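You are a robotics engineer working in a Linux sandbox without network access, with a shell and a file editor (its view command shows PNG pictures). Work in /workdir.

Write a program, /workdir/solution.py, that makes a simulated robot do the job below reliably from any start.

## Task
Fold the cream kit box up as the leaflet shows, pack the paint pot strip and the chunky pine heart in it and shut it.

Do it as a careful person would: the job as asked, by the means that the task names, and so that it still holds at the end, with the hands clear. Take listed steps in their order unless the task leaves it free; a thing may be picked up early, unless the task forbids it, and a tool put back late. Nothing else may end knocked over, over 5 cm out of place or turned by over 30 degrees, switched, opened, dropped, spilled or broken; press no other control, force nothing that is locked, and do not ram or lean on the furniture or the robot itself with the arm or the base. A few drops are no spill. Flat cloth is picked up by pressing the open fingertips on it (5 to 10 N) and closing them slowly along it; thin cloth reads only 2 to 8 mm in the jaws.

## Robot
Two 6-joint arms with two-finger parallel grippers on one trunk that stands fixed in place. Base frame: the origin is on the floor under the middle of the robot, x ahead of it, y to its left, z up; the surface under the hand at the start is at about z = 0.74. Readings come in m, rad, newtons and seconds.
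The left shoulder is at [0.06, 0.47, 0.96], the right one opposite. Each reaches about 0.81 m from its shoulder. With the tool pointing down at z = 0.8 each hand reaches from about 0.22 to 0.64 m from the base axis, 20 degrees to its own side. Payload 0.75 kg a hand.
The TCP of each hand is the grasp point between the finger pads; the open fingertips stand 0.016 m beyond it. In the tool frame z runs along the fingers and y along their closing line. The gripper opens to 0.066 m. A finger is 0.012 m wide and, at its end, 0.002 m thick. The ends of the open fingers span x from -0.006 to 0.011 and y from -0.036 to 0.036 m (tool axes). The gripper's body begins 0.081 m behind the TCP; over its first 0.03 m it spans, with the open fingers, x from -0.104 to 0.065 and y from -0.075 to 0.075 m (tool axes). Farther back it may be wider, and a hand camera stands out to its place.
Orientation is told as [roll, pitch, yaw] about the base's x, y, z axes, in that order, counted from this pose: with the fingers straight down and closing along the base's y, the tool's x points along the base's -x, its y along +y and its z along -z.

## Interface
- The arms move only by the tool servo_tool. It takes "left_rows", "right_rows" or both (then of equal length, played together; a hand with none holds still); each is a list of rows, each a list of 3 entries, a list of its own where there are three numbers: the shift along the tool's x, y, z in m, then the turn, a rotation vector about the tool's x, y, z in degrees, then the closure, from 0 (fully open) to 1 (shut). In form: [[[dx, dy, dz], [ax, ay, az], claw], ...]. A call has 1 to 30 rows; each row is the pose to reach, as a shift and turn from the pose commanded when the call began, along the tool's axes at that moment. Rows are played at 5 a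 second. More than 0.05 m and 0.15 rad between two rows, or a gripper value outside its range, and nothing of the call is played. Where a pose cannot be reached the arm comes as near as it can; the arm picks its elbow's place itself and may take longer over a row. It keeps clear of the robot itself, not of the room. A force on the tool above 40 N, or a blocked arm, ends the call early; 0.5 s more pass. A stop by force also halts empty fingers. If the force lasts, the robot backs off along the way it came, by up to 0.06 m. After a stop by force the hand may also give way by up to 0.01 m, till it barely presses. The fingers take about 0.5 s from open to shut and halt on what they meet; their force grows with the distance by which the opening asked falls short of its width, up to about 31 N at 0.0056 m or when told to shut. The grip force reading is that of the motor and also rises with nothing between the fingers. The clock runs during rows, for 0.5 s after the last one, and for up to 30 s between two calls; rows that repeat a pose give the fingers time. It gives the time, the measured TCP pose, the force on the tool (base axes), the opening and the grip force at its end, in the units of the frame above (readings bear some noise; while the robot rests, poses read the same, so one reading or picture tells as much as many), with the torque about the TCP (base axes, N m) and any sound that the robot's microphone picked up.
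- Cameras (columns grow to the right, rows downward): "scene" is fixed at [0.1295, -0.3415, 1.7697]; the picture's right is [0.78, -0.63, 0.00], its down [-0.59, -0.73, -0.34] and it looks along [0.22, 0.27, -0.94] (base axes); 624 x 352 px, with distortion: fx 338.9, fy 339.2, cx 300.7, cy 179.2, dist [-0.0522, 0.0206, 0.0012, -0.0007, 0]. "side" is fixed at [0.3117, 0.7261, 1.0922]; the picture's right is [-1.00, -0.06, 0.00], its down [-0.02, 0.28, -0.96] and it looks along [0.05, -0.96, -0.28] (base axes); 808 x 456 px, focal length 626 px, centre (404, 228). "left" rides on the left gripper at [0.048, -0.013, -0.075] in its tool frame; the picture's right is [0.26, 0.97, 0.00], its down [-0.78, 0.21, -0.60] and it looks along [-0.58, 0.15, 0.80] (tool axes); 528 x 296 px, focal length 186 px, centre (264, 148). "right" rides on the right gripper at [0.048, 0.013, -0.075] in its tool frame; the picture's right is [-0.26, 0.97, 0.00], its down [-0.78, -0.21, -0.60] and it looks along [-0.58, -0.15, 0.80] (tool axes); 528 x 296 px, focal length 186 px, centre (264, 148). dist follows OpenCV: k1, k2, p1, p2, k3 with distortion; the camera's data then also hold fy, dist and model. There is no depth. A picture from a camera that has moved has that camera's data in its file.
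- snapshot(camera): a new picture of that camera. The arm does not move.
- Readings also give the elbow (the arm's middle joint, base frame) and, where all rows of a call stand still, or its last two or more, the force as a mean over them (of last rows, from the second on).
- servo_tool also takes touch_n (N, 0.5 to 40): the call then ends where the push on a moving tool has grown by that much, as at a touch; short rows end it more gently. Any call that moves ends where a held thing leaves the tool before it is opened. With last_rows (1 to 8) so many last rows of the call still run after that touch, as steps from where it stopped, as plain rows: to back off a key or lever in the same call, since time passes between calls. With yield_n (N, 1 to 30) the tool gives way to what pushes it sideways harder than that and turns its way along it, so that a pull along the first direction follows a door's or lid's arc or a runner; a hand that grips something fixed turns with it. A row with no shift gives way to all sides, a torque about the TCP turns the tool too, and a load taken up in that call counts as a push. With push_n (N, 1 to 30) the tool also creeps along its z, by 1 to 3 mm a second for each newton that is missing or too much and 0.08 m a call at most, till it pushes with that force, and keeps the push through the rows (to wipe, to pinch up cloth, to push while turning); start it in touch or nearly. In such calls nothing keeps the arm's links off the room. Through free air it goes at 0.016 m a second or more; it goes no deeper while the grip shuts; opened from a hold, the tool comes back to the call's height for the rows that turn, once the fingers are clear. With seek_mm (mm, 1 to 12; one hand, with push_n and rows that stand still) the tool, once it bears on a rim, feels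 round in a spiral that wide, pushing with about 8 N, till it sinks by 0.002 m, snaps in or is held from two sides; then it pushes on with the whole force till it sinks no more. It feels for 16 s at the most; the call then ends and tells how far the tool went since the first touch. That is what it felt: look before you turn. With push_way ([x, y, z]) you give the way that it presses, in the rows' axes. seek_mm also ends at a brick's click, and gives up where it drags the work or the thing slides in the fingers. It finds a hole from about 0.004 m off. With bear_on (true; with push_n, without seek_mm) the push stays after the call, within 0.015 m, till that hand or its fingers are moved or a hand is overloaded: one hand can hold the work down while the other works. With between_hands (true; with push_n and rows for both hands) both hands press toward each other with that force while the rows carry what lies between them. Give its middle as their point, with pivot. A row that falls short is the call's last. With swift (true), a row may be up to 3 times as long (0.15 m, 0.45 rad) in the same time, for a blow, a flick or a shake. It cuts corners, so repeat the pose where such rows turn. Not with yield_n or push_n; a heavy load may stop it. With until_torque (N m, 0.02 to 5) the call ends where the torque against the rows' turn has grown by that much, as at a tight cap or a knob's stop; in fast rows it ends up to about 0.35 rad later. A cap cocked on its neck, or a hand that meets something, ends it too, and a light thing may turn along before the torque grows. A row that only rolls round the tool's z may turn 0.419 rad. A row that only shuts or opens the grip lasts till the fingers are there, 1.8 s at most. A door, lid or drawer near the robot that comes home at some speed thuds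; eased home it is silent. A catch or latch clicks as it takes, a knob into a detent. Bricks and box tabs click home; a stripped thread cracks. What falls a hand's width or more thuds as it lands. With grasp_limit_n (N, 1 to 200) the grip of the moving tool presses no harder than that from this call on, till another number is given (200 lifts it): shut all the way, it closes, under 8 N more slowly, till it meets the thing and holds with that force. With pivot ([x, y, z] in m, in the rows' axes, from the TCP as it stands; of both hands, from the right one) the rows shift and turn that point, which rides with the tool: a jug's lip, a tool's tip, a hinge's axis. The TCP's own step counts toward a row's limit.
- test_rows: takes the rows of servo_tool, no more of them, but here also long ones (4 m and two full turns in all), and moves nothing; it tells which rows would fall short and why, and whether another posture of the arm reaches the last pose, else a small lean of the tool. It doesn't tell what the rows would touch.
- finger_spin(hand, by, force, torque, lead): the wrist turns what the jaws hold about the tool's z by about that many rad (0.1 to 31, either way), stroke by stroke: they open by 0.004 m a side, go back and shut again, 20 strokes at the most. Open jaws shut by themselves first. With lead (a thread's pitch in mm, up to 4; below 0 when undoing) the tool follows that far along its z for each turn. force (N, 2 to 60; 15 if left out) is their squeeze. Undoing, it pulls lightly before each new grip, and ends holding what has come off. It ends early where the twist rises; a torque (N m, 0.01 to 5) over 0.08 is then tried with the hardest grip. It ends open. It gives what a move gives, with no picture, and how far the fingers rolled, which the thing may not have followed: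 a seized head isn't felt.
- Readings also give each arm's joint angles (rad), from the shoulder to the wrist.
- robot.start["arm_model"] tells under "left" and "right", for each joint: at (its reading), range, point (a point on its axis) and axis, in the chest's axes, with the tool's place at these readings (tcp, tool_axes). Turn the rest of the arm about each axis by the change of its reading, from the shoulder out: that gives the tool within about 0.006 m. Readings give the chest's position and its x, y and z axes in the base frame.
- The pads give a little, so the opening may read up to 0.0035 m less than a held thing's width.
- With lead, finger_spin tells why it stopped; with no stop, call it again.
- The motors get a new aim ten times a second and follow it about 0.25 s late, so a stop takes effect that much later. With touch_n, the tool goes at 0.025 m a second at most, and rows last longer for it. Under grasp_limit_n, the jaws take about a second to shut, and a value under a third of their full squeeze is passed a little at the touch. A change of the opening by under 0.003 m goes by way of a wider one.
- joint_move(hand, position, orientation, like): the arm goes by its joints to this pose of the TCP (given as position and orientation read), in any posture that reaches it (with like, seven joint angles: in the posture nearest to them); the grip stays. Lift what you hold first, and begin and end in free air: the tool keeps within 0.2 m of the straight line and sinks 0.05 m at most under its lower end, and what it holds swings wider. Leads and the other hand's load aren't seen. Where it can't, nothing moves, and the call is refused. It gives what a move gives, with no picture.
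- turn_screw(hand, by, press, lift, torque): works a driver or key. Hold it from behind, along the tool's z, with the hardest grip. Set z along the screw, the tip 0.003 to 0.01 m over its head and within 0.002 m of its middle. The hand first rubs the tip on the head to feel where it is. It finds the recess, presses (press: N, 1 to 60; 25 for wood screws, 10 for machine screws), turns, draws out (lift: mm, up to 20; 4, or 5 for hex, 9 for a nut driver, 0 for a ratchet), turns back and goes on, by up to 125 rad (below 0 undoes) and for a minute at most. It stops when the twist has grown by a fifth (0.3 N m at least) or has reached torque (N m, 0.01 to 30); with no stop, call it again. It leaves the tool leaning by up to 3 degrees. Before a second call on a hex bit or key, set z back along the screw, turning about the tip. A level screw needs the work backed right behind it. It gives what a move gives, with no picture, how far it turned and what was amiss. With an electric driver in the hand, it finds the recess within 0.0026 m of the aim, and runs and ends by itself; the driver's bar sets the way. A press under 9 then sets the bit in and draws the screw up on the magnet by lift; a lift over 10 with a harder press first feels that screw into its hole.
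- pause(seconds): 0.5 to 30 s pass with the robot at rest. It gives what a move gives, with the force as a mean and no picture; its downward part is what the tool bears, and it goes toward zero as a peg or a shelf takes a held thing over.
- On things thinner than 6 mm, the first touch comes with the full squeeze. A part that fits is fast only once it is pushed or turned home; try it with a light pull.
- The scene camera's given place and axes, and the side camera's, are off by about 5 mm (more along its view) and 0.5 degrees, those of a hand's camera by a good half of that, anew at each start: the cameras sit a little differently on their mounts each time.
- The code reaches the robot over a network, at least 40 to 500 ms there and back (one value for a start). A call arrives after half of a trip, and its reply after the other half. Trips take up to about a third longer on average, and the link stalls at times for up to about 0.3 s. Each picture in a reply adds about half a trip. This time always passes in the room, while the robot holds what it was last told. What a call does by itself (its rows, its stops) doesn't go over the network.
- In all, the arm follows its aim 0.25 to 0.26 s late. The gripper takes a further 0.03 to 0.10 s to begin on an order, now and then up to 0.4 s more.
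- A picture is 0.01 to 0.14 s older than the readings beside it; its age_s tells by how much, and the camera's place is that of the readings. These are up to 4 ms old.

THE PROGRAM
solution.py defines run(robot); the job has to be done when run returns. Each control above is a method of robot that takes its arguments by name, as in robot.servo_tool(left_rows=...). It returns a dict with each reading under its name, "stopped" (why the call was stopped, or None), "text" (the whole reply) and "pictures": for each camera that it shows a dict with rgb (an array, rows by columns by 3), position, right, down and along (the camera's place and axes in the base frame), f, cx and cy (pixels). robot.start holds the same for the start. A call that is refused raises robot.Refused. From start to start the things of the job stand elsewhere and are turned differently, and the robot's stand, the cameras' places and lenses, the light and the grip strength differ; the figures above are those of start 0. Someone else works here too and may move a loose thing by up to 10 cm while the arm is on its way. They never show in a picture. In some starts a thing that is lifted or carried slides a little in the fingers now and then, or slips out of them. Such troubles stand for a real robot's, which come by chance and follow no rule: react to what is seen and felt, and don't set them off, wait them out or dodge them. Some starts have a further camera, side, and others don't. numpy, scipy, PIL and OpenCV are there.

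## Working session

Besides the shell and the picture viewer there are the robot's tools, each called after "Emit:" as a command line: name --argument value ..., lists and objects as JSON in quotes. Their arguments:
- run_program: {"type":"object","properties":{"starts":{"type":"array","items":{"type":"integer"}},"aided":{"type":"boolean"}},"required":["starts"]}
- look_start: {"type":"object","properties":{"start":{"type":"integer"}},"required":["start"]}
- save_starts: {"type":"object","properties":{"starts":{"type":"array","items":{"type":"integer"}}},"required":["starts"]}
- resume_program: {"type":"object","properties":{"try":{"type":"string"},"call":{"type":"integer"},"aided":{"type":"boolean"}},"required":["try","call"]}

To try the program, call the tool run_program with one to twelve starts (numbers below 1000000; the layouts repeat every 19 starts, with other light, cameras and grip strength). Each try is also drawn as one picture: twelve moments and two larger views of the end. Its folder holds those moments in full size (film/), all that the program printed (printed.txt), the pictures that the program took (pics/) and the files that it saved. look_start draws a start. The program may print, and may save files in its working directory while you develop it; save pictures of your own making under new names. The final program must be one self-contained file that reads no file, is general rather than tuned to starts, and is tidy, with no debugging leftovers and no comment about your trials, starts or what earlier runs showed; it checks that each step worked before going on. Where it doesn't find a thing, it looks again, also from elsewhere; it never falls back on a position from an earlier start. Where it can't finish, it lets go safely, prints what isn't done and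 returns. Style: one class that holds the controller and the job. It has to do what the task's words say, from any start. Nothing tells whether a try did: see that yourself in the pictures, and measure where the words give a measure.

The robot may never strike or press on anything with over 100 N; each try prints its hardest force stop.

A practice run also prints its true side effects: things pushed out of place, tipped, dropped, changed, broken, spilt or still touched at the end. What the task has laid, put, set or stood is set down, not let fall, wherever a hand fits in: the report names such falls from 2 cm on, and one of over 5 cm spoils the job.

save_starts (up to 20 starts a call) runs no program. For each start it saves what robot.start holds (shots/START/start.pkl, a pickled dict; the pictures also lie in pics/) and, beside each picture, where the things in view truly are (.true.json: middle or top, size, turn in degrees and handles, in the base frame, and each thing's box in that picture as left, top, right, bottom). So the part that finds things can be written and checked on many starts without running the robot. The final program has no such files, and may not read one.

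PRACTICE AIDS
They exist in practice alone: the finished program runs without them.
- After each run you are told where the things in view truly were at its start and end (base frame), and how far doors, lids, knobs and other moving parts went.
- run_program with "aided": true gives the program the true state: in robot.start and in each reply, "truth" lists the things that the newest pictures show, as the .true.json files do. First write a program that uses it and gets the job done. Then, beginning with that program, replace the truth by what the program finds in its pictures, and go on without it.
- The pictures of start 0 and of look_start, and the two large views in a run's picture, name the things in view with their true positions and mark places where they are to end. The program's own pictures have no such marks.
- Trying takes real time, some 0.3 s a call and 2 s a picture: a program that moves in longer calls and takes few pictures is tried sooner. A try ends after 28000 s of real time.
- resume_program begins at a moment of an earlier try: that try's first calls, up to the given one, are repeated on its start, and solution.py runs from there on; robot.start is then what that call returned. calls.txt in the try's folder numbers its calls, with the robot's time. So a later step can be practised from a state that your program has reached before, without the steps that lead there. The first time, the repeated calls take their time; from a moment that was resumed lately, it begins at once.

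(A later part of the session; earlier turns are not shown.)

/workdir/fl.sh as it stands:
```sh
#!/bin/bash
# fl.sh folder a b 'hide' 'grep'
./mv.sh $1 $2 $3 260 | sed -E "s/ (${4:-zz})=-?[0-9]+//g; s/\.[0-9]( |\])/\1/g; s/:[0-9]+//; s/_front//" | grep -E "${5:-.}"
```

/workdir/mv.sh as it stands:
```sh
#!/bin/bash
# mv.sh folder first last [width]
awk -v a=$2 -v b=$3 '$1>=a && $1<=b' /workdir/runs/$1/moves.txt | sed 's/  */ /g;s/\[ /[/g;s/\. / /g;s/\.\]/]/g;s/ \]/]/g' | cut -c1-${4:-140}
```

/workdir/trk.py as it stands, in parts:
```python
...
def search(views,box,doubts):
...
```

Emit:
run_program --starts '[1,4,6,8,12,13]' --aided true

```text
start 1: the program ran to its end; ended at 1301 s after 670 calls; force stops 1, the hardest at 40 N; side effects: kit box roll is still touched; kit box inner is still touched; picture: runs/089_start1/film.png
truly, at the start (base frame, m): cream kit box middle [0.461, -0.173, 0.741], turned 147.0 degrees; paint pot strip middle [0.435, 0.224, 0.752], turned -66.0 degrees; cream kit box inside top [0.46, -0.175, 0.742], turned 147.0 degrees; chunky pine heart middle [0.452, 0.081, 0.75], turned -28.0 degrees; cream kit box right front ear middle [0.433, -0.028, 0.741], turned to -0.0 degrees (shut 90.0, open 0.0); cream kit box right back ear middle [0.318, -0.207, 0.741], turned to 0.0 degrees (shut 90.0, open 0.0); cream kit box right side middle [0.375, -0.118, 0.741], turned to -0.0 degrees (shut 90.0, open 0.0); cream kit box back wall middle [0.403, -0.263, 0.741], turned to -0.0 degrees (shut 90.0, open 0.0); cream kit box right lid wing middle [0.268, -0.302, 0.741], turned to 0.0 degrees (shut 90.0, open 0.0); cream kit box inner wall middle [0.551, -0.035, 0.741], turned to -0.0 degrees (shut 90.0, open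 0.0); cream kit box wall top middle [0.535, -0.059, 0.741], turned to -0.0 degrees (shut 90.0, open 0.0); cream kit box lid middle [0.348, -0.35, 0.741], turned to 0.0 degrees (shut 90.0, open 0.0); cream kit box front wall middle [0.519, -0.083, 0.741], turned to -0.0 degrees (shut 90.0, open 0.0); cream kit box left back ear middle [0.49, -0.318, 0.741], turned to 0.0 degrees (shut 90.0, open 0.0); cream kit box left side middle [0.547, -0.229, 0.741], turned to -0.0 degrees (shut 90.0, open 0.0); cream kit box left lid wing middle [0.424, -0.403, 0.741], turned to 0.0 degrees (shut 90.0, open 0.0)
truly, at the end (base frame, m): cream kit box middle [0.349, -0.023, 0.741], turned 171.0 degrees; paint pot strip middle [0.282, 0.317, 0.752], turned -86.0 degrees; cream kit box inside top [0.349, -0.024, 0.743], turned 171.0 degrees; chunky pine heart middle [0.369, 0.326, 0.75], turned 47.0 degrees; cream kit box left front ear middle [0.408, 0.047, 0.768], turned to 89.1 degrees (shut 90.0, open 0.0); cream kit box right front ear middle [0.314, 0.062, 0.768], turned to 89.1 degrees (shut 90.0, open 0.0); cream kit box wall top middle [0.362, 0.064, 0.796], turned to 4.1 degrees (shut 90.0, open 0.0); cream kit box inner wall middle [0.359, 0.041, 0.788], turned to 118.7 degrees (shut 90.0, open 0.0); cream kit box front wall middle [0.362, 0.06, 0.768], turned to 82.9 degrees (shut 90.0, open 0.0); cream kit box right side middle [0.273, -0.011, 0.768], turned to 88.8 degrees (shut 90.0, open 0.0); cream kit box left side middle [0.425, -0.035, 0.768], turned to 88.8 degrees (shut 90.0, open 0.0); cream kit box right back ear middle [0.289, -0.092, 0.768], turned to 89.6 degrees (shut 90.0, open 0.0); cream kit box left back ear middle [0.385, -0.106, 0.768], turned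 to 90.9 degrees (shut 90.0, open 0.0); cream kit box back wall middle [0.332, -0.128, 0.741], turned to -0.0 degrees (shut 90.0, open 0.0); cream kit box right lid wing middle [0.224, -0.219, 0.741], turned to 0.5 degrees (shut 90.0, open 0.0); cream kit box lid middle [0.316, -0.23, 0.741], turned to 0.0 degrees (shut 90.0, open 0.0)
truly, parts that move: cream kit box right front ear turns from 90 (shut) to 0 (open) degrees: -0 at the start, -36 to 163.1 on the way, 89.1 at the end; cream kit box right back ear turns from 90 (shut) to 0 (open) degrees: 0 at the start, -36.5 to 162.3 on the way, 89.6 at the end; cream kit box right side turns from 90 (shut) to 0 (open) degrees: -0 at the start, -0 to 152.8 on the way, 88.8 at the end; cream kit box back wall turns from 90 (shut) to 0 (open) degrees: -0 at the start, -3.3 to 1.4 on the way, -0 at the end; cream kit box right lid wing turns from 90 (shut) to 0 (open) degrees: 0 at the start, 0 to 0.6 on the way, 0.5 at the end; cream kit box inner wall turns from 90 (shut) to 0 (open) degrees: -0 at the start, -0.1 to 144 on the way, 118.7 at the end; cream kit box wall top turns from 90 (shut) to 0 (open) degrees: -0 at the start, -6.5 to 11.5 on the way, 4.1 at the end; cream kit box lid turns from 90 (shut) to 0 (open) degrees: 0 at the start, -1.8 to 3.7 on the way, 0 at the end

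start 4: the program ran to its end; ended at 918 s after 457 calls; force stops 1, the hardest at 40 N; side effects: kit box back is still touched; picture: runs/089_start4/film.png
truly, at the start (base frame, m): cream kit box middle [0.368, -0.189, 0.741], turned 159.0 degrees; paint pot strip middle [0.448, 0.078, 0.752], turned -110.0 degrees; cream kit box inside top [0.367, -0.19, 0.742], turned 159.0 degrees; chunky pine heart middle [0.371, 0.137, 0.75], turned -1.0 degrees; cream kit box left back ear middle [0.426, -0.325, 0.741], turned to 0.0 degrees (shut 90.0, open 0.0); cream kit box back wall middle [0.33, -0.289, 0.741], turned to -0.0 degrees (shut 90.0, open 0.0); cream kit box left lid wing middle [0.378, -0.421, 0.741], turned to 0.0 degrees (shut 90.0, open 0.0); cream kit box left side middle [0.464, -0.226, 0.741], turned to -0.0 degrees (shut 90.0, open 0.0); cream kit box lid middle [0.293, -0.385, 0.741], turned to 0.0 degrees (shut 90.0, open 0.0); cream kit box right back ear middle [0.234, -0.252, 0.741], turned to 0.0 degrees (shut 90.0, open 0.0); cream kit box right lid wing middle [0.205, -0.355, 0.741], turned to 0.0 degrees (shut 90.0, open 0.0); cream kit box right front ear middle [0.31, -0.053, 0.741], turned to -0.0 degrees (shut 90.0, open 0.0); cream kit box lid flap middle [0.258, -0.476, 0.741], turned to 0.0 degrees (shut 90.0, open 0.0); cream kit box right side middle [0.272, -0.152, 0.741], turned to -0.0 degrees (shut 90.0, open 0.0); cream kit box left front ear middle [0.502, -0.126, 0.741], turned to -0.0 degrees (shut 90.0, open 0.0); cream kit box inner wall middle [0.427, -0.035, 0.741], turned to -0.0 degrees (shut 90.0, open 0.0)
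truly, at the end (base frame, m): cream kit box middle [0.345, -0.013, 0.741], turned 179.0 degrees; paint pot strip middle [0.279, 0.263, 0.752], turned 0.0 degrees; cream kit box inside top [0.345, -0.014, 0.742], turned 179.0 degrees; chunky pine heart middle [0.287, 0.328, 0.75], turned 47.0 degrees; cream kit box back wall middle [0.342, -0.12, 0.741], turned to -0.1 degrees (shut 90.0, open 0.0); cream kit box right back ear middle [0.294, -0.089, 0.769], turned to 89.7 degrees (shut 90.0, open 0.0); cream kit box left back ear middle [0.391, -0.09, 0.768], turned to 92.2 degrees (shut 90.0, open 0.0); cream kit box right front ear middle [0.255, 0.093, 0.766], turned to -28.8 degrees (shut 90.0, open 0.0); cream kit box lid middle [0.34, -0.222, 0.741], turned to 0.3 degrees (shut 90.0, open 0.0); cream kit box right lid wing middle [0.247, -0.224, 0.742], turned to 0.4 degrees (shut 90.0, open 0.0); cream kit box left lid wing middle [0.433, -0.228, 0.742], turned to 0.5 degrees (shut 90.0, open 0.0); cream kit box right side middle [0.267, -0.011, 0.768], turned to 86.3 degrees (shut 90.0, open 0.0); cream kit box front wall middle [0.347, 0.094, 0.741], turned to 0.5 degrees (shut 90.0, open 0.0); cream kit box wall top middle [0.348, 0.123, 0.742], turned to 0.8 degrees (shut 90.0, open 0.0); cream kit box inner wall middle [0.348, 0.152, 0.742], turned to -0.1 degrees (shut 90.0, open 0.0); cream kit box left side middle [0.421, -0.014, 0.768], turned to 88.8 degrees (shut 90.0, open 0.0)
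truly, parts that move: cream kit box left back ear turns from 90 (shut) to 0 (open) degrees: 0 at the start, -27.4 to 162.4 on the way, 92.2 at the end; cream kit box back wall turns from 90 (shut) to 0 (open) degrees: -0 at the start, -2.4 to 1.1 on the way, -0.1 at the end; cream kit box left lid wing turns from 90 (shut) to 0 (open) degrees: 0 at the start, 0 to 0.6 on the way, 0.5 at the end; cream kit box left side turns from 90 (shut) to 0 (open) degrees: -0 at the start, -0 to 149.9 on the way, 88.8 at the end; cream kit box lid turns from 90 (shut) to 0 (open) degrees: 0 at the start, -0.5 to 2.2 on the way, 0.3 at the end; cream kit box right back ear turns from 90 (shut) to 0 (open) degrees: 0 at the start, -67.6 to 162.6 on the way, 89.7 at the end; cream kit box right lid wing turns from 90 (shut) to 0 (open) degrees: 0 at the start, 0 to 0.4 on the way, 0.4 at the end; cream kit box right front ear turns from 90 (shut) to 0 (open) degrees: -0 at the start, -67.7 to 0.4 on the way, -28.8 at the end

start 6: the program ran to its end; ended at 1328 s after 643 calls; force stops 0; side effects: none; picture: runs/089_start6/film.png
truly, at the start (base frame, m): cream kit box middle [0.414, -0.297, 0.741], turned 161.0 degrees; paint pot strip middle [0.465, 0.059, 0.752], turned -176.0 degrees; cream kit box inside top [0.414, -0.298, 0.742], turned 161.0 degrees; chunky pine heart middle [0.332, 0.068, 0.75], turned 47.0 degrees; cream kit box right side middle [0.317, -0.264, 0.741], turned to -0.0 degrees (shut 90.0, open 0.0); cream kit box front wall middle [0.448, -0.195, 0.741], turned to -0.0 degrees (shut 90.0, open 0.0); cream kit box back wall middle [0.38, -0.398, 0.741], turned to -0.0 degrees (shut 90.0, open 0.0); cream kit box right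 front ear middle [0.351, -0.163, 0.741], turned to -0.0 degrees (shut 90.0, open 0.0); cream kit box right back ear middle [0.283, -0.365, 0.741], turned to 0.0 degrees (shut 90.0, open 0.0); cream kit box wall top middle [0.457, -0.167, 0.741], turned to -0.0 degrees (shut 90.0, open 0.0); cream kit box left side middle [0.511, -0.329, 0.741], turned to -0.0 degrees (shut 90.0, open 0.0); cream kit box inner wall middle [0.466, -0.14, 0.741], turned to -0.0 degrees (shut 90.0, open 0.0); cream kit box left front ear middle [0.545, -0.228, 0.741], turned to -0.0 degrees (shut 90.0, open 0.0); cream kit box left back ear middle [0.477, -0.43, 0.741], turned to 0.0 degrees (shut 90.0, open 0.0); cream kit box lid middle [0.347, -0.495, 0.741], turned to 0.0 degrees (shut 90.0, open 0.0); cream kit box right lid wing middle [0.258, -0.469, 0.741], turned to 0.0 degrees (shut 90.0, open 0.0)
truly, at the end (base frame, m): cream kit box middle [0.357, -0.036, 0.741], turned 168.0 degrees; paint pot strip middle [0.345, 0.277, 0.752], turned -135.0 degrees; cream kit box inside top [0.356, -0.037, 0.742], turned 168.0 degrees; chunky pine heart middle [0.296, 0.323, 0.75], turned 44.0 degrees; cream kit box inner wall middle [0.376, 0.059, 0.804], turned to 85.3 degrees (shut 90.0, open 0.0); cream kit box right side middle [0.283, -0.021, 0.768], turned to 91.6 degrees (shut 90.0, open 0.0); cream kit box left front ear middle [0.419, 0.031, 0.767], turned to 89.0 degrees (shut 90.0, open 0.0); cream kit box wall top middle [0.38, 0.076, 0.785], turned to 1.5 degrees (shut 90.0, open 0.0); cream kit box right front ear middle [0.327, 0.049, 0.767], turned to 90.0 degrees (shut 90.0, open 0.0); cream kit box front wall middle [0.376, 0.059, 0.762], turned to 51.9 degrees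 (shut 90.0, open 0.0); cream kit box left side middle [0.431, -0.052, 0.768], turned to 90.1 degrees (shut 90.0, open 0.0); cream kit box right back ear middle [0.295, -0.102, 0.767], turned to 90.3 degrees (shut 90.0, open 0.0); cream kit box left back ear middle [0.388, -0.121, 0.767], turned to 91.7 degrees (shut 90.0, open 0.0); cream kit box back wall middle [0.335, -0.141, 0.741], turned to -0.0 degrees (shut 90.0, open 0.0); cream kit box right lid wing middle [0.223, -0.226, 0.741], turned to 0.3 degrees (shut 90.0, open 0.0); cream kit box lid middle [0.314, -0.241, 0.741], turned to 0.0 degrees (shut 90.0, open 0.0)
truly, parts that move: cream kit box right side turns from 90 (shut) to 0 (open) degrees: -0 at the start, -0 to 155.4 on the way, 91.6 at the end; cream kit box front wall turns from 90 (shut) to 0 (open) degrees: -0 at the start, -0.2 to 90.6 on the way, 51.9 at the end; cream kit box back wall turns from 90 (shut) to 0 (open) degrees: -0 at the start, -4.7 to 0.9 on the way, -0 at the end; cream kit box right front ear turns from 90 (shut) to 0 (open) degrees: -0 at the start, -48.9 to 164.3 on the way, 90 at the end; cream kit box right back ear turns from 90 (shut) to 0 (open) degrees: 0 at the start, -49.2 to 161 on the way, 90.3 at the end; cream kit box wall top turns from 90 (shut) to 0 (open) degrees: -0 at the start, -9 to 13.8 on the way, 1.5 at the end; cream kit box left side turns from 90 (shut) to 0 (open) degrees: -0 at the start, -0 to 151.3 on the way, 90.1 at the end; cream kit box inner wall turns from 90 (shut) to 0 (open) degrees: -0 at the start, -0.1 to 142.3 on the way, 85.3 at the end

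start 8: the program ran to its end; ended at 1311 s after 630 calls; force stops 0; side effects: none; picture: runs/089_start8/film.png
truly, at the start (base frame, m): cream kit box middle [0.416, -0.164, 0.741], turned 164.0 degrees; paint pot strip middle [0.528, 0.185, 0.752], turned 98.0 degrees; cream kit box inside top [0.416, -0.166, 0.742], turned 164.0 degrees; chunky pine heart middle [0.292, 0.105, 0.75], turned 92.0 degrees; cream kit box back wall middle [0.387, -0.267, 0.741], turned to -0.0 degrees (shut 90.0, open 0.0); cream kit box right back ear middle [0.289, -0.239, 0.741], turned to 0.0 degrees (shut 90.0, open 0.0); cream kit box right side middle [0.317, -0.136, 0.741], turned to -0.0 degrees (shut 90.0, open 0.0); cream kit box left back ear middle [0.486, -0.294, 0.741], turned to 0.0 degrees (shut 90.0, open 0.0); cream kit box left side middle [0.515, -0.192, 0.741], turned to -0.0 degrees (shut 90.0, open 0.0); cream kit box lid middle [0.359, -0.366, 0.741], turned to 0.0 degrees (shut 90.0, open 0.0); cream kit box right lid wing middle [0.269, -0.344, 0.741], turned to 0.0 degrees (shut 90.0, open 0.0); cream kit box front wall middle [0.445, -0.061, 0.741], turned to -0.0 degrees (shut 90.0, open 0.0); cream kit box right front ear middle [0.346, -0.034, 0.741], turned to -0.0 degrees (shut 90.0, open 0.0); cream kit box wall top middle [0.453, -0.033, 0.741], turned to -0.0 degrees (shut 90.0, open 0.0); cream kit box left lid wing middle [0.447, -0.394, 0.741], turned to 0.0 degrees (shut 90.0, open 0.0); cream kit box left front ear middle [0.543, -0.089, 0.741], turned to -0.0 degrees (shut 90.0, open 0.0)
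truly, at the end (base frame, m): cream kit box middle [0.353, -0.034, 0.741], turned 170.0 degrees; paint pot strip middle [0.528, 0.185, 0.752], turned 98.0 degrees; cream kit box inside top [0.353, -0.035, 0.742], turned 170.0 degrees; chunky pine heart middle [0.288, 0.327, 0.75], turned 137.0 degrees; cream kit box inner wall middle [0.37, 0.062, 0.805], turned to 83.4 degrees (shut 90.0, open 0.0); cream kit box right side middle [0.278, -0.02, 0.768], turned to 90.6 degrees (shut 90.0, open 0.0); cream kit box right front ear middle [0.321, 0.051, 0.767], turned to 90.0 degrees (shut 90.0, open 0.0); cream kit box wall top middle [0.373, 0.079, 0.785], turned to 1.6 degrees (shut 90.0, open 0.0); cream kit box left front ear middle [0.413, 0.035, 0.768], turned to 89.3 degrees (shut 90.0, open 0.0); cream kit box front wall middle [0.37, 0.062, 0.762], turned to 52.0 degrees (shut 90.0, open 0.0); cream kit box left side middle [0.428, -0.047, 0.768], turned to 89.7 degrees (shut 90.0, open 0.0); cream kit box right back ear middle [0.293, -0.102, 0.767], turned to 89.9 degrees (shut 90.0, open 0.0); cream kit box left back ear middle [0.387, -0.117, 0.768], turned to 93.0 degrees (shut 90.0, open 0.0); cream kit box back wall middle [0.335, -0.139, 0.741], turned to 0.0 degrees (shut 90.0, open 0.0); cream kit box right lid wing middle [0.225, -0.227, 0.741], turned to 0.5 degrees (shut 90.0, open 0.0); cream kit box lid middle [0.317, -0.24, 0.741], turned to -0.0 degrees (shut 90.0, open 0.0)
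truly, parts that move: cream kit box back wall turns from 90 (shut) to 0 (open) degrees: -0 at the start, -5.1 to 2.2 on the way, 0 at the end; cream kit box right back ear turns from 90 (shut) to 0 (open) degrees: 0 at the start, -38.5 to 162 on the way, 89.9 at the end; cream kit box right side turns from 90 (shut) to 0 (open) degrees: -0 at the start, -0 to 153.3 on the way, 90.6 at the end; cream kit box left back ear turns from 90 (shut) to 0 (open) degrees: 0 at the start, -30.9 to 163.7 on the way, 93 at the end; cream kit box left side turns from 90 (shut) to 0 (open) degrees: -0 at the start, -0 to 151.3 on the way, 89.7 at the end; cream kit box lid turns from 90 (shut) to 0 (open) degrees: 0 at the start, -1.4 to 4.1 on the way, -0 at the end; cream kit box right lid wing turns from 90 (shut) to 0 (open) degrees: 0 at the start, 0 to 0.7 on the way, 0.5 at the end; cream kit box front wall turns from 90 (shut) to 0 (open) degrees: -0 at the start, -0.3 to 90.7 on the way, 52 at the end

start 12: the program ran to its end; ended at 1267 s after 682 calls; force stops 0; side effects: none; picture: runs/089_start12/film.png
truly, at the start (base frame, m): cream kit box middle [0.353, -0.227, 0.741], turned 156.0 degrees; paint pot strip middle [0.442, 0.055, 0.752], turned -139.0 degrees; cream kit box inside top [0.352, -0.228, 0.742], turned 156.0 degrees; chunky pine heart middle [0.336, 0.029, 0.75], turned -120.0 degrees; cream kit box left back ear middle [0.402, -0.366, 0.741], turned to 0.0 degrees (shut 90.0, open 0.0); cream kit box left side middle [0.446, -0.269, 0.741], turned to -0.0 degrees (shut 90.0, open 0.0); cream kit box back wall middle [0.309, -0.324, 0.741], turned to -0.0 degrees (shut 90.0, open 0.0); cream kit box left lid wing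 middle [0.35, -0.459, 0.741], turned to 0.0 degrees (shut 90.0, open 0.0); kit box leaflet middle [0.626, -0.232, 0.873], turned -102.0 degrees; cream kit box right front ear middle [0.304, -0.087, 0.741], turned to -0.0 degrees (shut 90.0, open 0.0); cream kit box inner wall middle [0.421, -0.077, 0.741], turned to -0.0 degrees (shut 90.0, open 0.0); cream kit box lid middle [0.267, -0.418, 0.741], turned to 0.0 degrees (shut 90.0, open 0.0); cream kit box wall top middle [0.409, -0.103, 0.741], turned to -0.0 degrees (shut 90.0, open 0.0); cream kit box left front ear middle [0.49, -0.172, 0.741], turned to -0.0 degrees (shut 90.0, open 0.0); cream kit box right back ear middle [0.216, -0.282, 0.741], turned to 0.0 degrees (shut 90.0, open 0.0); cream kit box front wall middle [0.397, -0.129, 0.741], turned to -0.0 degrees (shut 90.0, open 0.0)
truly, at the end (base frame, m): cream kit box middle [0.349, -0.054, 0.741], turned 171.0 degrees; paint pot strip middle [0.286, 0.32, 0.752], turned 92.0 degrees; cream kit box inside top [0.349, -0.055, 0.743], turned 171.0 degrees; chunky pine heart middle [0.36, 0.358, 0.75], turned -133.0 degrees; cream kit box inner wall middle [0.365, 0.042, 0.805], turned to 84.9 degrees (shut 90.0, open 0.0); cream kit box right front ear middle [0.316, 0.031, 0.767], turned to 88.5 degrees (shut 90.0, open 0.0); cream kit box right side middle [0.275, -0.042, 0.768], turned to 90.7 degrees (shut 90.0, open 0.0); cream kit box wall top middle [0.368, 0.059, 0.785], turned to 1.5 degrees (shut 90.0, open 0.0); cream kit box left front ear middle [0.409, 0.016, 0.768], turned to 88.3 degrees (shut 90.0, open 0.0); cream kit box front wall middle [0.365, 0.042, 0.762], turned to 52.1 degrees (shut 90.0, open 0.0); cream kit box right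 back ear middle [0.29, -0.123, 0.767], turned to 89.4 degrees (shut 90.0, open 0.0); cream kit box left side middle [0.425, -0.066, 0.768], turned to 89.5 degrees (shut 90.0, open 0.0); cream kit box left back ear middle [0.384, -0.137, 0.768], turned to 92.5 degrees (shut 90.0, open 0.0); cream kit box back wall middle [0.332, -0.16, 0.741], turned to -0.0 degrees (shut 90.0, open 0.0); blue sock middle [0.549, 0.195, 0.744], its own corners (two of the hem, then the upper outer ends) [[0.408, 0.232, 0.745], [0.541, 0.129, 0.745], [0.701, 0.202, 0.745], [0.674, 0.252, 0.747]], the middle of its top edge [0.521, 0.2, 0.741], 100% lying open; cream kit box right lid wing middle [0.223, -0.249, 0.741], turned to 0.4 degrees (shut 90.0, open 0.0)
truly, parts that move: cream kit box left back ear turns from 90 (shut) to 0 (open) degrees: 0 at the start, -30.2 to 164.9 on the way, 92.5 at the end; cream kit box left side turns from 90 (shut) to 0 (open) degrees: -0 at the start, -0 to 151.1 on the way, 89.5 at the end; cream kit box back wall turns from 90 (shut) to 0 (open) degrees: -0 at the start, -3 to 1.2 on the way, -0 at the end; cream kit box left lid wing turns from 90 (shut) to 0 (open) degrees: 0 at the start, 0 to 0.3 on the way, 0.2 at the end; cream kit box right front ear turns from 90 (shut) to 0 (open) degrees: -0 at the start, -38 to 161.8 on the way, 88.5 at the end; cream kit box inner wall turns from 90 (shut) to 0 (open) degrees: -0 at the start, -0.2 to 142.3 on the way, 84.9 at the end; cream kit box lid turns from 90 (shut) to 0 (open) degrees: 0 at the start, -0.5 to 3.1 on the way, -0 at the end; cream kit box wall top turns from 90 (shut) to 0 (open) degrees: -0 at the start, -8.9 to 10.6 on the way, 1.5 at the end

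start 13: the program ran to its end; ended at 1043 s after 571 calls; force stops 0; side effects: none; picture: runs/089_start13/film.png
truly, at the start (base frame, m): cream kit box middle [0.297, -0.171, 0.741], turned -164.0 degrees; paint pot strip middle [0.331, 0.137, 0.752], turned -127.0 degrees; cream kit box inside top [0.297, -0.172, 0.742], turned -164.0 degrees; chunky pine heart middle [0.49, 0.011, 0.75], turned -56.0 degrees; cream kit box left front ear middle [0.367, -0.04, 0.741], turned to -0.0 degrees (shut 90.0, open 0.0); cream kit box inner wall middle [0.253, -0.012, 0.741], turned to -0.0 degrees (shut 90.0, open 0.0); cream kit box wall top middle [0.261, -0.039, 0.741], turned to -0.0 degrees (shut 90.0, open 0.0); cream kit box back wall middle [0.326, -0.274, 0.741], turned to -0.0 degrees (shut 90.0, open 0.0); cream kit box left side middle [0.396, -0.143, 0.741], turned to -0.0 degrees (shut 90.0, open 0.0); cream kit box left back ear middle [0.424, -0.246, 0.741], turned to 0.0 degrees (shut 90.0, open 0.0); cream kit box front wall middle [0.268, -0.068, 0.741], turned to -0.0 degrees (shut 90.0, open 0.0); kit box leaflet middle [0.584, -0.302, 0.873], turned -88.0 degrees; cream kit box right side middle [0.198, -0.198, 0.741], turned to -0.0 degrees (shut 90.0, open 0.0); cream kit box right back ear middle [0.227, -0.301, 0.741], turned to 0.0 degrees (shut 90.0, open 0.0); cream kit box lid middle [0.353, -0.372, 0.741], turned to 0.0 degrees (shut 90.0, open 0.0); cream kit box left lid wing middle [0.443, -0.351, 0.741], turned to 0.0 degrees (shut 90.0, open 0.0)
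truly, at the end (base frame, m): cream kit box middle [0.353, -0.03, 0.741], turned 177.0 degrees; paint pot strip middle [0.285, 0.321, 0.752], turned -90.0 degrees; cream kit box inside top [0.353, -0.032, 0.742], turned 177.0 degrees; chunky pine heart middle [0.369, 0.328, 0.75], turned 91.0 degrees; cream kit box inner wall middle [0.359, 0.08, 0.801], turned to 81.3 degrees (shut 90.0, open 0.0); cream kit box left front ear middle [0.405, 0.045, 0.768], turned to 88.9 degrees (shut 90.0, open 0.0); cream kit box right side middle [0.278, -0.026, 0.768], turned to 91.7 degrees (shut 90.0, open 0.0); cream kit box front wall middle [0.359, 0.07, 0.758], turned to 40.6 degrees (shut 90.0, open 0.0); cream kit box right front ear middle [0.311, 0.05, 0.767], turned to 89.6 degrees (shut 90.0, open 0.0); cream kit box left side middle [0.43, -0.035, 0.768], turned to 88.8 degrees (shut 90.0, open 0.0); cream kit box left back ear middle [0.397, -0.11, 0.768], turned to 91.7 degrees (shut 90.0, open 0.0); cream kit box back wall middle [0.347, -0.137, 0.741], turned to 0.0 degrees (shut 90.0, open 0.0); blue sock middle [0.549, 0.245, 0.744], its own corners (two of the hem, then the upper outer ends) [[0.408, 0.283, 0.745], [0.541, 0.18, 0.745], [0.701, 0.252, 0.746], [0.674, 0.303, 0.747]], the middle of its top edge [0.521, 0.25, 0.741], 100% lying open; cream kit box right lid wing middle [0.249, -0.238, 0.741], turned to 0.4 degrees (shut 90.0, open 0.0); cream kit box lid middle [0.342, -0.24, 0.741], turned to 0.0 degrees (shut 90.0, open 0.0); cream kit box left lid wing middle [0.434, -0.248, 0.741], turned to 0.3 degrees (shut 90.0, open 0.0)
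truly, parts that move: cream kit box left front ear turns from 90 (shut) to 0 (open) degrees: -0 at the start, -26.1 to 160.6 on the way, 88.9 at the end; cream kit box inner wall turns from 90 (shut) to 0 (open) degrees: -0 at the start, -0.1 to 147.8 on the way, 81.3 at the end; cream kit box wall top turns from 90 (shut) to 0 (open) degrees: -0 at the start, -4.3 to 9.6 on the way, 1.5 at the end; cream kit box back wall turns from 90 (shut) to 0 (open) degrees: -0 at the start, -6.7 to 1.5 on the way, 0 at the end; cream kit box left side turns from 90 (shut) to 0 (open) degrees: -0 at the start, -0 to 149.6 on the way, 88.8 at the end; cream kit box left back ear turns from 90 (shut) to 0 (open) degrees: 0 at the start, -26.4 to 163.5 on the way, 91.7 at the end; cream kit box front wall turns from 90 (shut) to 0 (open) degrees: -0 at the start, -1 to 80.4 on the way, 40.6 at the end; cream kit box right side turns from 90 (shut) to 0 (open) degrees: -0 at the start, -0 to 155.1 on the way, 91.7 at the end
```

```bash
cd /workdir; python3 br.py 89 | grep -E "^##|FAILED|CRASH|Error|\|" | sed -E 's/^[^|]*\|/|/' | cut -c1-220
```

```text
## start1
|learn_arms 26 t51|
|park 66 t142|
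|lay_out 162 t315|
|fold_sides 319 t622 Rs=90 Ls=86 Rf=-14 Lf=-10 Rb=-14 Lb=-10 box=379,-34,176|
|fold_ears 387 t788 Rs=90 Rf=88 Lf=88 Rb=90 Lb=91 ridge=1 box=342,-16,180|
  521 FAILED the inner walls tabs didnt click @ [fold_front:1309] Rs=90 Ls=88 Rf=90 Lf=88 Rb=90 Lb=91 front=52 ridge=2 inner=82 box=345,-31,177
  593 FAILED the inner walls tabs didnt click @ [fold_front:1309] Rs=90 Ls=88 Rf=90 Lf=89 Rb=90 Lb=91 front=52 ridge=2 inner=82 box=337,-65,169
  667 FAILED row 1 (right hand): Fd @ [release:937446, play:89, play:424] Rs=89 Ls=89 Rf=89 Lf=89 Rb=90 Lb=91 front=83 ridge=4 inner=119 box=349,-23,171
## start12
|learn_arms 26 t47|
|park 77 t150|
|lay_out 156 t283|
|fold_sides 338 t617 Rs=90 Ls=88 Rf=-19 Lf=-10 Rb=-19 Lb=-10 Rw=1 box=406,-33,177|
|fold_ears 406 t772 Rs=89 Rf=86 Lf=89 Rb=90 Lb=92 ridge=1 Rw=1 box=356,-11,179|
  522 FAILED the inner walls tabs didnt click @ [fold_front:1309] Rs=91 Ls=90 Rf=89 Lf=89 Rb=90 Lb=93 front=52 ridge=2 inner=76 box=361,-38,176
  604 FAILED the inner walls tabs didnt click @ [fold_front:1309] Rs=91 Ls=90 Rf=90 Lf=89 Rb=90 Lb=93 front=52 ridge=2 inner=85 box=354,-24,173
  679 FAILED the inner walls tabs didnt click @ [fold_front:1309] Rs=91 Ls=90 Rf=88 Lf=88 Rb=89 Lb=92 front=52 ridge=2 inner=85 box=349,-54,171
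## start13
|learn_arms 26 t47|
|park 78 t152|
|lay_out 157 t280|
|fold_sides 319 t586 Rs=91 Ls=87 Rf=-25 Lf=-8 Rb=-25 Lb=-8 box=386,-38,173|
  353 FAILED a pose is out of the right arms reach @ [fold_ears:1225, fold_ear:1207446, route:327] Rs=90 Ls=88 Rf=-25 Lf=-8 Rb=-25 Lb=92 ridge=1 box=351,-22,176
  373 FAILED a pose is out of the right arms reach @ [fold_ears:1225, fold_ear:1207446, route:327] Rs=90 Ls=88 Rf=-25 Lf=-8 Rb=-25 Lb=92 ridge=1 box=353,-23,176
|fold_ears 443 t837 Rs=88 Rf=88 Lf=89 Rb=90 Lb=92 front=1 ridge=1 box=350,-22,178|
  568 FAILED the inner walls tabs didnt click @ [fold_front:1309] Rs=92 Ls=89 Rf=90 Lf=89 Rb=90 Lb=92 front=41 ridge=2 inner=81 box=353,-30,177
## start4
|learn_arms 26 t51|
|park 66 t143|
|lay_out 162 t316|
|fold_sides 342 t675 Rs=93 Ls=87 Rf=-32 Lf=-8 Rb=-32 Lb=-8 box=390,-28,176|
  403 FAILED row 6 (left hand): Fd @ [fold_ear:1208446, play:89, play:424] Rs=79 Ls=89 Rf=-21 Rb=90 Lb=92 ridge=1 box=353,-19,178
  434 FAILED a pose is out of the left arms reach @ [fold_ears:1225, fold_ear:1210446, route:327] Rs=86 Rf=-29 Lf=89 Rb=90 Lb=92 front=1 ridge=1 back=-2 lid=2 box=343,-13,178 tilt=1
  454 FAILED a pose is out of the left arms reach @ [fold_ears:1225, fold_ear:1207446, route:327] Rs=86 Ls=89 Rf=-29 Rb=90 Lb=92 ridge=1 box=345,-13,179
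## start6
|learn_arms 26 t53|
|park 81 t189|
|lay_out 171 t360|
|fold_sides 309 t655 Rs=91 Ls=88 Rf=-28 Lf=-13 Rb=-28 Lb=-13 box=408,-32,173|
|fold_ears 377 t826 Rs=86 Rf=88 Lf=89 Rb=91 Lb=92 front=1 ridge=1 box=353,-16,177|
  490 FAILED the inner walls tabs didnt click @ [fold_front:1309] Rs=92 Ls=89 Rf=93 Lf=91 Rb=90 Lb=92 front=38 ridge=1 inner=75 box=358,-21,175
  565 FAILED the inner walls tabs didnt click @ [fold_front:1309] Rs=92 Ls=90 Rf=89 Lf=89 Rb=90 Lb=92 front=52 ridge=2 inner=75 box=358,-29,171
  640 FAILED the inner walls tabs didnt click @ [fold_front:1309] Rs=92 Ls=90 Rf=90 Lf=89 Rb=90 Lb=92 front=52 ridge=2 inner=86 box=357,-36,168
## start8
|learn_arms 26 t54|
|park 53 t109|
|lay_out 117 t235|
|fold_sides 279 t568 Rs=90 Ls=88 Rf=-17 Lf=-13 Rb=-17 Lb=-13 box=393,-34,176|
|fold_ears 347 t742 Rs=88 Rf=86 Lf=88 Rb=90 Lb=92 front=1 ridge=1 box=356,-18,179|
  473 FAILED the inner walls tabs didnt click @ [fold_front:1309] Rs=91 Ls=90 Rf=89 Lf=89 Rb=90 Lb=94 front=52 ridge=2 inner=83 box=358,-28,175
  545 FAILED the inner walls tabs didnt click @ [fold_front:1309] Rs=91 Ls=90 Rf=90 Lf=89 Rb=90 Lb=93 front=52 ridge=2 inner=83 box=365,-47,173
  627 FAILED the inner walls tabs didnt click @ [fold_front:1309] Rs=91 Ls=90 Rf=90 Lf=89 Rb=90 Lb=93 front=52 ridge=2 inner=84 box=353,-34,170
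```

```bash
cd /workdir; for s in 8 12; do echo "# $s"; ./fl.sh 089_start$s 340 $([ $s = 8 ] && echo 473 || echo 522) 'Lb|Rb|Rs|Ls|Rw|Lw|lid' 'roll|raise' ; done; grep -h "REPLY" runs/089_start8/log.txt | tail -8 | cut -c1-140
```

```text
# 8
413 raise l [1 -141 34] lag [1 -0 -2] F [-1 0 2] op 40 0 | Rf=92 Lf=92 ridge=1 inner=82 box=358,-16,179
414 raise l [2 -139 33] lag [2 -0 -3] F [1 -2 0] op 1 23 | Rf=92 Lf=92 ridge=2 inner=87 box=358,-16,179
415 raise l [1 -96 84] lag [1 -2 -4] F [5 -8 -1] op 1 22 | Rf=92 Lf=92 front=64 inner=44 box=358,-16,179
416 raise l [-0 -117 109] lag [-0 -1 -2] F [-5 5 -1] op 66 0 | Rf=92 Lf=92 front=29 ridge=1 inner=73 box=358,-16,179
418 roll l [-37 -104 34] lag [2 -0 -2] F [3 -2 2] op 66 0 | Rf=92 Lf=92 front=29 ridge=1 inner=73 box=358,-16,179
419 roll l [-42 -63 70] lag [-2 -4 -3] F [6 -5 1] op 66 0 | Rf=92 Lf=92 front=82 ridge=1 inner=73 box=358,-16,179
420 roll l [-43 -68 59] lag [-3 -2 -2] F [2 -4 1] op 46 0 | Rf=92 Lf=92 front=81 ridge=2 inner=78 box=358,-16,179
421 roll l [-42 -69 47] lag [-2 -1 -3] F [1 -2 2] op 45 0 | Rf=92 Lf=92 front=77 ridge=2 inner=100 box=358,-16,179
422 roll l [-41 -75 41] lag [-1 -2 -2] F [-0 -1 5] op 42 2 | Rf=92 Lf=90 front=64 ridge=4 inner=114 box=358,-16,179
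423 roll l [-41 -76 40] lag [-1 1 2] F [-2 1 13] op 41 6 | Rf=92 Lf=90 front=65 ridge=2 inner=115 box=358,-16,179
424 roll l [-41 -74 41] lag [-1 1 8] F [8 -8 14] op 39 20 | Rf=102 Lf=97 front=67 ridge=-2 inner=119 box=358,-17,179
425 roll l [-47 -72 44] lag [-7 0 16] F [5 -9 20] op 38 23 | Rf=107 Lf=104 front=70 ridge=-6 inner=122 box=360,-19,177
429 roll l [-48 -72 51] lag [-8 9 27] F [5 -7 30] op 37 22 | Rf=111 Lf=92 front=75 ridge=2 inner=113 box=361,-19,177
430 roll l [-48 -66 52] lag [-8 8 30] F [5 -6 30] op 29 21 | Rf=118 Lf=92 front=84 inner=110 box=361,-19,177
431 roll l [-48 -66 52] lag [-8 11 30] F [2 -1 18] op 27 23 | Rf=117 Lf=92 front=85 ridge=-1 inner=111 box=361,-19,177
432 roll l [-49 -64 57] lag [-0 2 5] F [3 -2 0] op 21 23 | Rf=118 Lf=92 front=88 ridge=-4 inner=112 back=2 box=361,-19,177 tilt=2
433 roll l [-57 -69 60] lag [-8 -2 8] F [-3 2 0] op 0 18 | Rf=94 Lf=94 front=83 ridge=2 inner=95 box=362,-20,176
# 12
462 raise l [1 -142 36] lag [1 -2 -0] F [-0 -0 2] op 40 0 | Rf=91 Lf=91 ridge=1 inner=74 box=358,-10,179
463 raise l [1 -140 35] lag [1 -1 -1] F [2 -2 2] op 1 33 | Rf=91 Lf=91 ridge=4 inner=87 box=358,-10,179
464 raise l [0 -97 85] lag [0 -3 -2] F [3 -7 -1] op 1 33 | Rf=91 Lf=91 front=64 inner=43 box=358,-11,179
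465 raise l [0 -118 109] lag [0 -2 -2] F [-4 4 -1] op 66 0 | Rf=91 Lf=91 front=28 ridge=1 inner=73 box=358,-11,179
467 roll l [-39 -104 34] lag [0 -1 -2] F [3 -2 2] op 66 0 | Rf=91 Lf=91 front=28 ridge=1 inner=73 box=358,-11,179
468 roll l [-41 -63 71] lag [-1 -4 -2] F [5 -5 1] op 66 0 | Rf=91 Lf=91 front=83 ridge=1 inner=73 box=358,-11,179
469 roll l [-43 -69 59] lag [-3 -2 -2] F [5 -5 3] op 46 0 | Rf=91 Lf=91 front=83 ridge=1 inner=75 box=358,-11,179
470 roll l [-42 -70 48] lag [-2 -2 -2] F [2 -3 2] op 44 1 | Rf=91 Lf=91 front=78 ridge=3 inner=97 box=358,-11,179
471 roll l [-40 -75 41] lag [-0 -2 -2] F [-3 2 4] op 42 2 | Rf=91 Lf=91 front=66 ridge=5 inner=112 box=358,-11,179
472 roll l [-40 -76 41] lag [-0 1 2] F [2 -1 9] op 40 9 | Rf=91 Lf=90 front=67 ridge=1 inner=116 box=358,-11,179
473 roll l [-41 -76 41] lag [-1 -0 8] F [7 -7 12] op 39 29 | Rf=94 Lf=92 front=68 ridge=-3 inner=120 box=358,-11,179
474 roll l [-46 -72 44] lag [-6 0 16] F [8 -10 20] op 36 33 | Rf=105 Lf=102 front=72 ridge=-8 inner=124 box=361,-13,177
478 roll l [-47 -73 50] lag [-7 8 27] F [5 -6 31] op 34 26 | Rf=106 Lf=106 front=76 ridge=2 inner=113 box=361,-13,177
479 roll l [-47 -66 51] lag [-7 8 30] F [4 -4 28] op 26 19 | Rf=114 Lf=114 front=87 ridge=-2 inner=112 box=361,-13,177
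480 roll l [-47 -67 51] lag [-7 10 30] F [1 -3 18] op 23 33 | Rf=112 Lf=112 front=87 ridge=-4 inner=115 box=361,-13,177
481 roll l [-49 -68 54] lag [-2 -0 2] F [1 -3 -0] op 16 12 | Rf=114 Lf=114 front=90 ridge=-4 inner=114 box=362,-13,177
482 roll l [-50 -67 54] lag [-3 0 2] F [-4 2 -0] op 16 5 | Rf=114 Lf=107 front=91 ridge=2 inner=108 box=362,-14,176
```

```bash
cd /workdir; for s in 1 4 6 8 12 13; do echo "# $s"; python3 - <<EOF
import re
out=[]
L=[l for l in open('runs/089_start$s/log.txt')]
mv={int(l.split()[0]):l for l in open('runs/089_start$s/moves.txt')}
for l in L:
    if 'DONE fold_sides' in l: break
    if ' see let_go' in l:
        c=int(l[1:].split()[0]); m=re.search(r'(Ls|Rs)=(-?\d+)/(\S+)',l.split(']',2)[2]); 
        ms=re.findall(r'(Ls|Rs)=(-?\d+)/(\S+)',l); m=ms[0]
        sw=any('sweep' in mv.get(k,'') for k in range(c-6,c))
        e=re.search(m[0][0]+r'f=(-?\d+)/(\S+)',l)
        out.append(('S' if sw else 'p')+f"{m[1]}/{m[2]}"+(f"(e{e[1]}/{e[2]})" if e and sw else ''))
    if ' see relocate' in l and out: out.append('R')
print(' '.join(out))
EOF
done; ./fl.sh 089_start4 395 404 'Lb|Rb|Rw|Lw|lid'; grep " see " runs/089_start4/log.txt | awk '$1>"[340" && $1<"[405"' | tail -5 | sed 's/  */ /g' | cut -c1-120
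```

```text
# 1
p6/5 p22/21 p32/31 p46/45 R S74/74(e1/-0) S91/88(e-6/-10) R p8/6 p20/21 p29/31 p53/54 S75/76(e-2/-0) R S88/90(e-13/-14)
# 4
p12/10 p24/22 p35/32 p63/62 R S81/83(e-1/0) S93/88(e-5/-8) R R p8/4 p19/21 p29/32 p61/65 R S81/84(e-2/-2) S91/93(e-9/-32)
# 6
p13/10 p26/24 p35/34 p64/64 R S83/84(e-1/-3) S90/90(e-12/-13) R p16/16 p27/27 p55/57 S76/77(e0/-0) S90/91(e-6/-28)
# 8
p5/3 p22/21 p31/33 p55/55 R S75/76(e1/-1) S89/89(e-10/-13) R R p17/17 p29/29 p46/47 R S75/75(e-1/-1) S90/90(e-10/-17)
# 12
p3/0 p2/1 p4/1 p23/19 p32/30 p61/60 S82/81(e0/-0) S90/89(e-8/-10) R R p14/13 p26/26 p41/41 R S64/65(e3/0) S83/84(e-2/-2) S90/90(e-18/-19)
# 13
p11/10 p23/23 p32/31 p61/62 R S79/80(e2/-1) S90/88(e-4/-8) R p12/11 p22/24 p33/35 p61/64 S84/84(e-3/-3) R S90/91(e-9/-25)
395 fold_ear l [-64 -43 39] lag [0 -1 -2] F [5 -7 -0] op 1 23 | Rs=89 Ls=89 Lf=160 ridge=1 back=1 box=349,-16,179 tilt=1
397 fold_ear l [-38 -80 38] lag [-0 -1 -3] F [-6 6 -3] op 1 24 | Ls=89 Rf=-32 Lf=89 ridge=1 box=349,-16,179
398 fold_ear l [-37 -81 99] lag [0 -0 -2] F [-1 1 -3] op 65 0 | Rs=89 Ls=89 Lf=89 ridge=1 box=349,-16,179
400 fold_ear l [82 -110 86] lag [1 -0 -1] F [-1 -0 1] op 39 0 | Rs=89 Ls=89 Rf=-32 ridge=1 box=349,-16,179
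402 fold_ear l [79 -111 48] lag [1 -1 6] F [5 -8 26] op 41 3 | Rs=80 Rf=-24 Lf=89 ridge=1 box=349,-16,179
403 fold_ear l [89 -110 49] lag [0 0 0] F [1 -1 5] op 0 0 | Rs=79 Ls=89 Rf=-21 ridge=1 box=353,-19,178
404 release l [90 -109 49] lag [0 0 0] F [0 -0 -0] op 17 0 | Rs=79 Ls=89 Rf=-21 ridge=1 box=353,-19,178
[376 749] see fold_ear 356,-18,178 off [ 6 -2 0] Rs=92/92 Rf=-9/-32 Rb=-1/-32 
[384 771] see fold_ear 354,-20,178 off [ 4 -3 0] Rs=90/89 Rf=-9/-32 Rb=93/90 
[391 790] see fold_ear 355,-20,179 off [ 5 -4 1] Ls=87/89 Lf=-9/-8 
[399 811] see fold_ear 355,-16,178 off [ 6 0 -1] Ls=90/89 Lf=87/89 
[401 817] see fold_ear 353,-16,178 off [ 4 0 -1] Rs=90/89 Rf=-3/-32 
```

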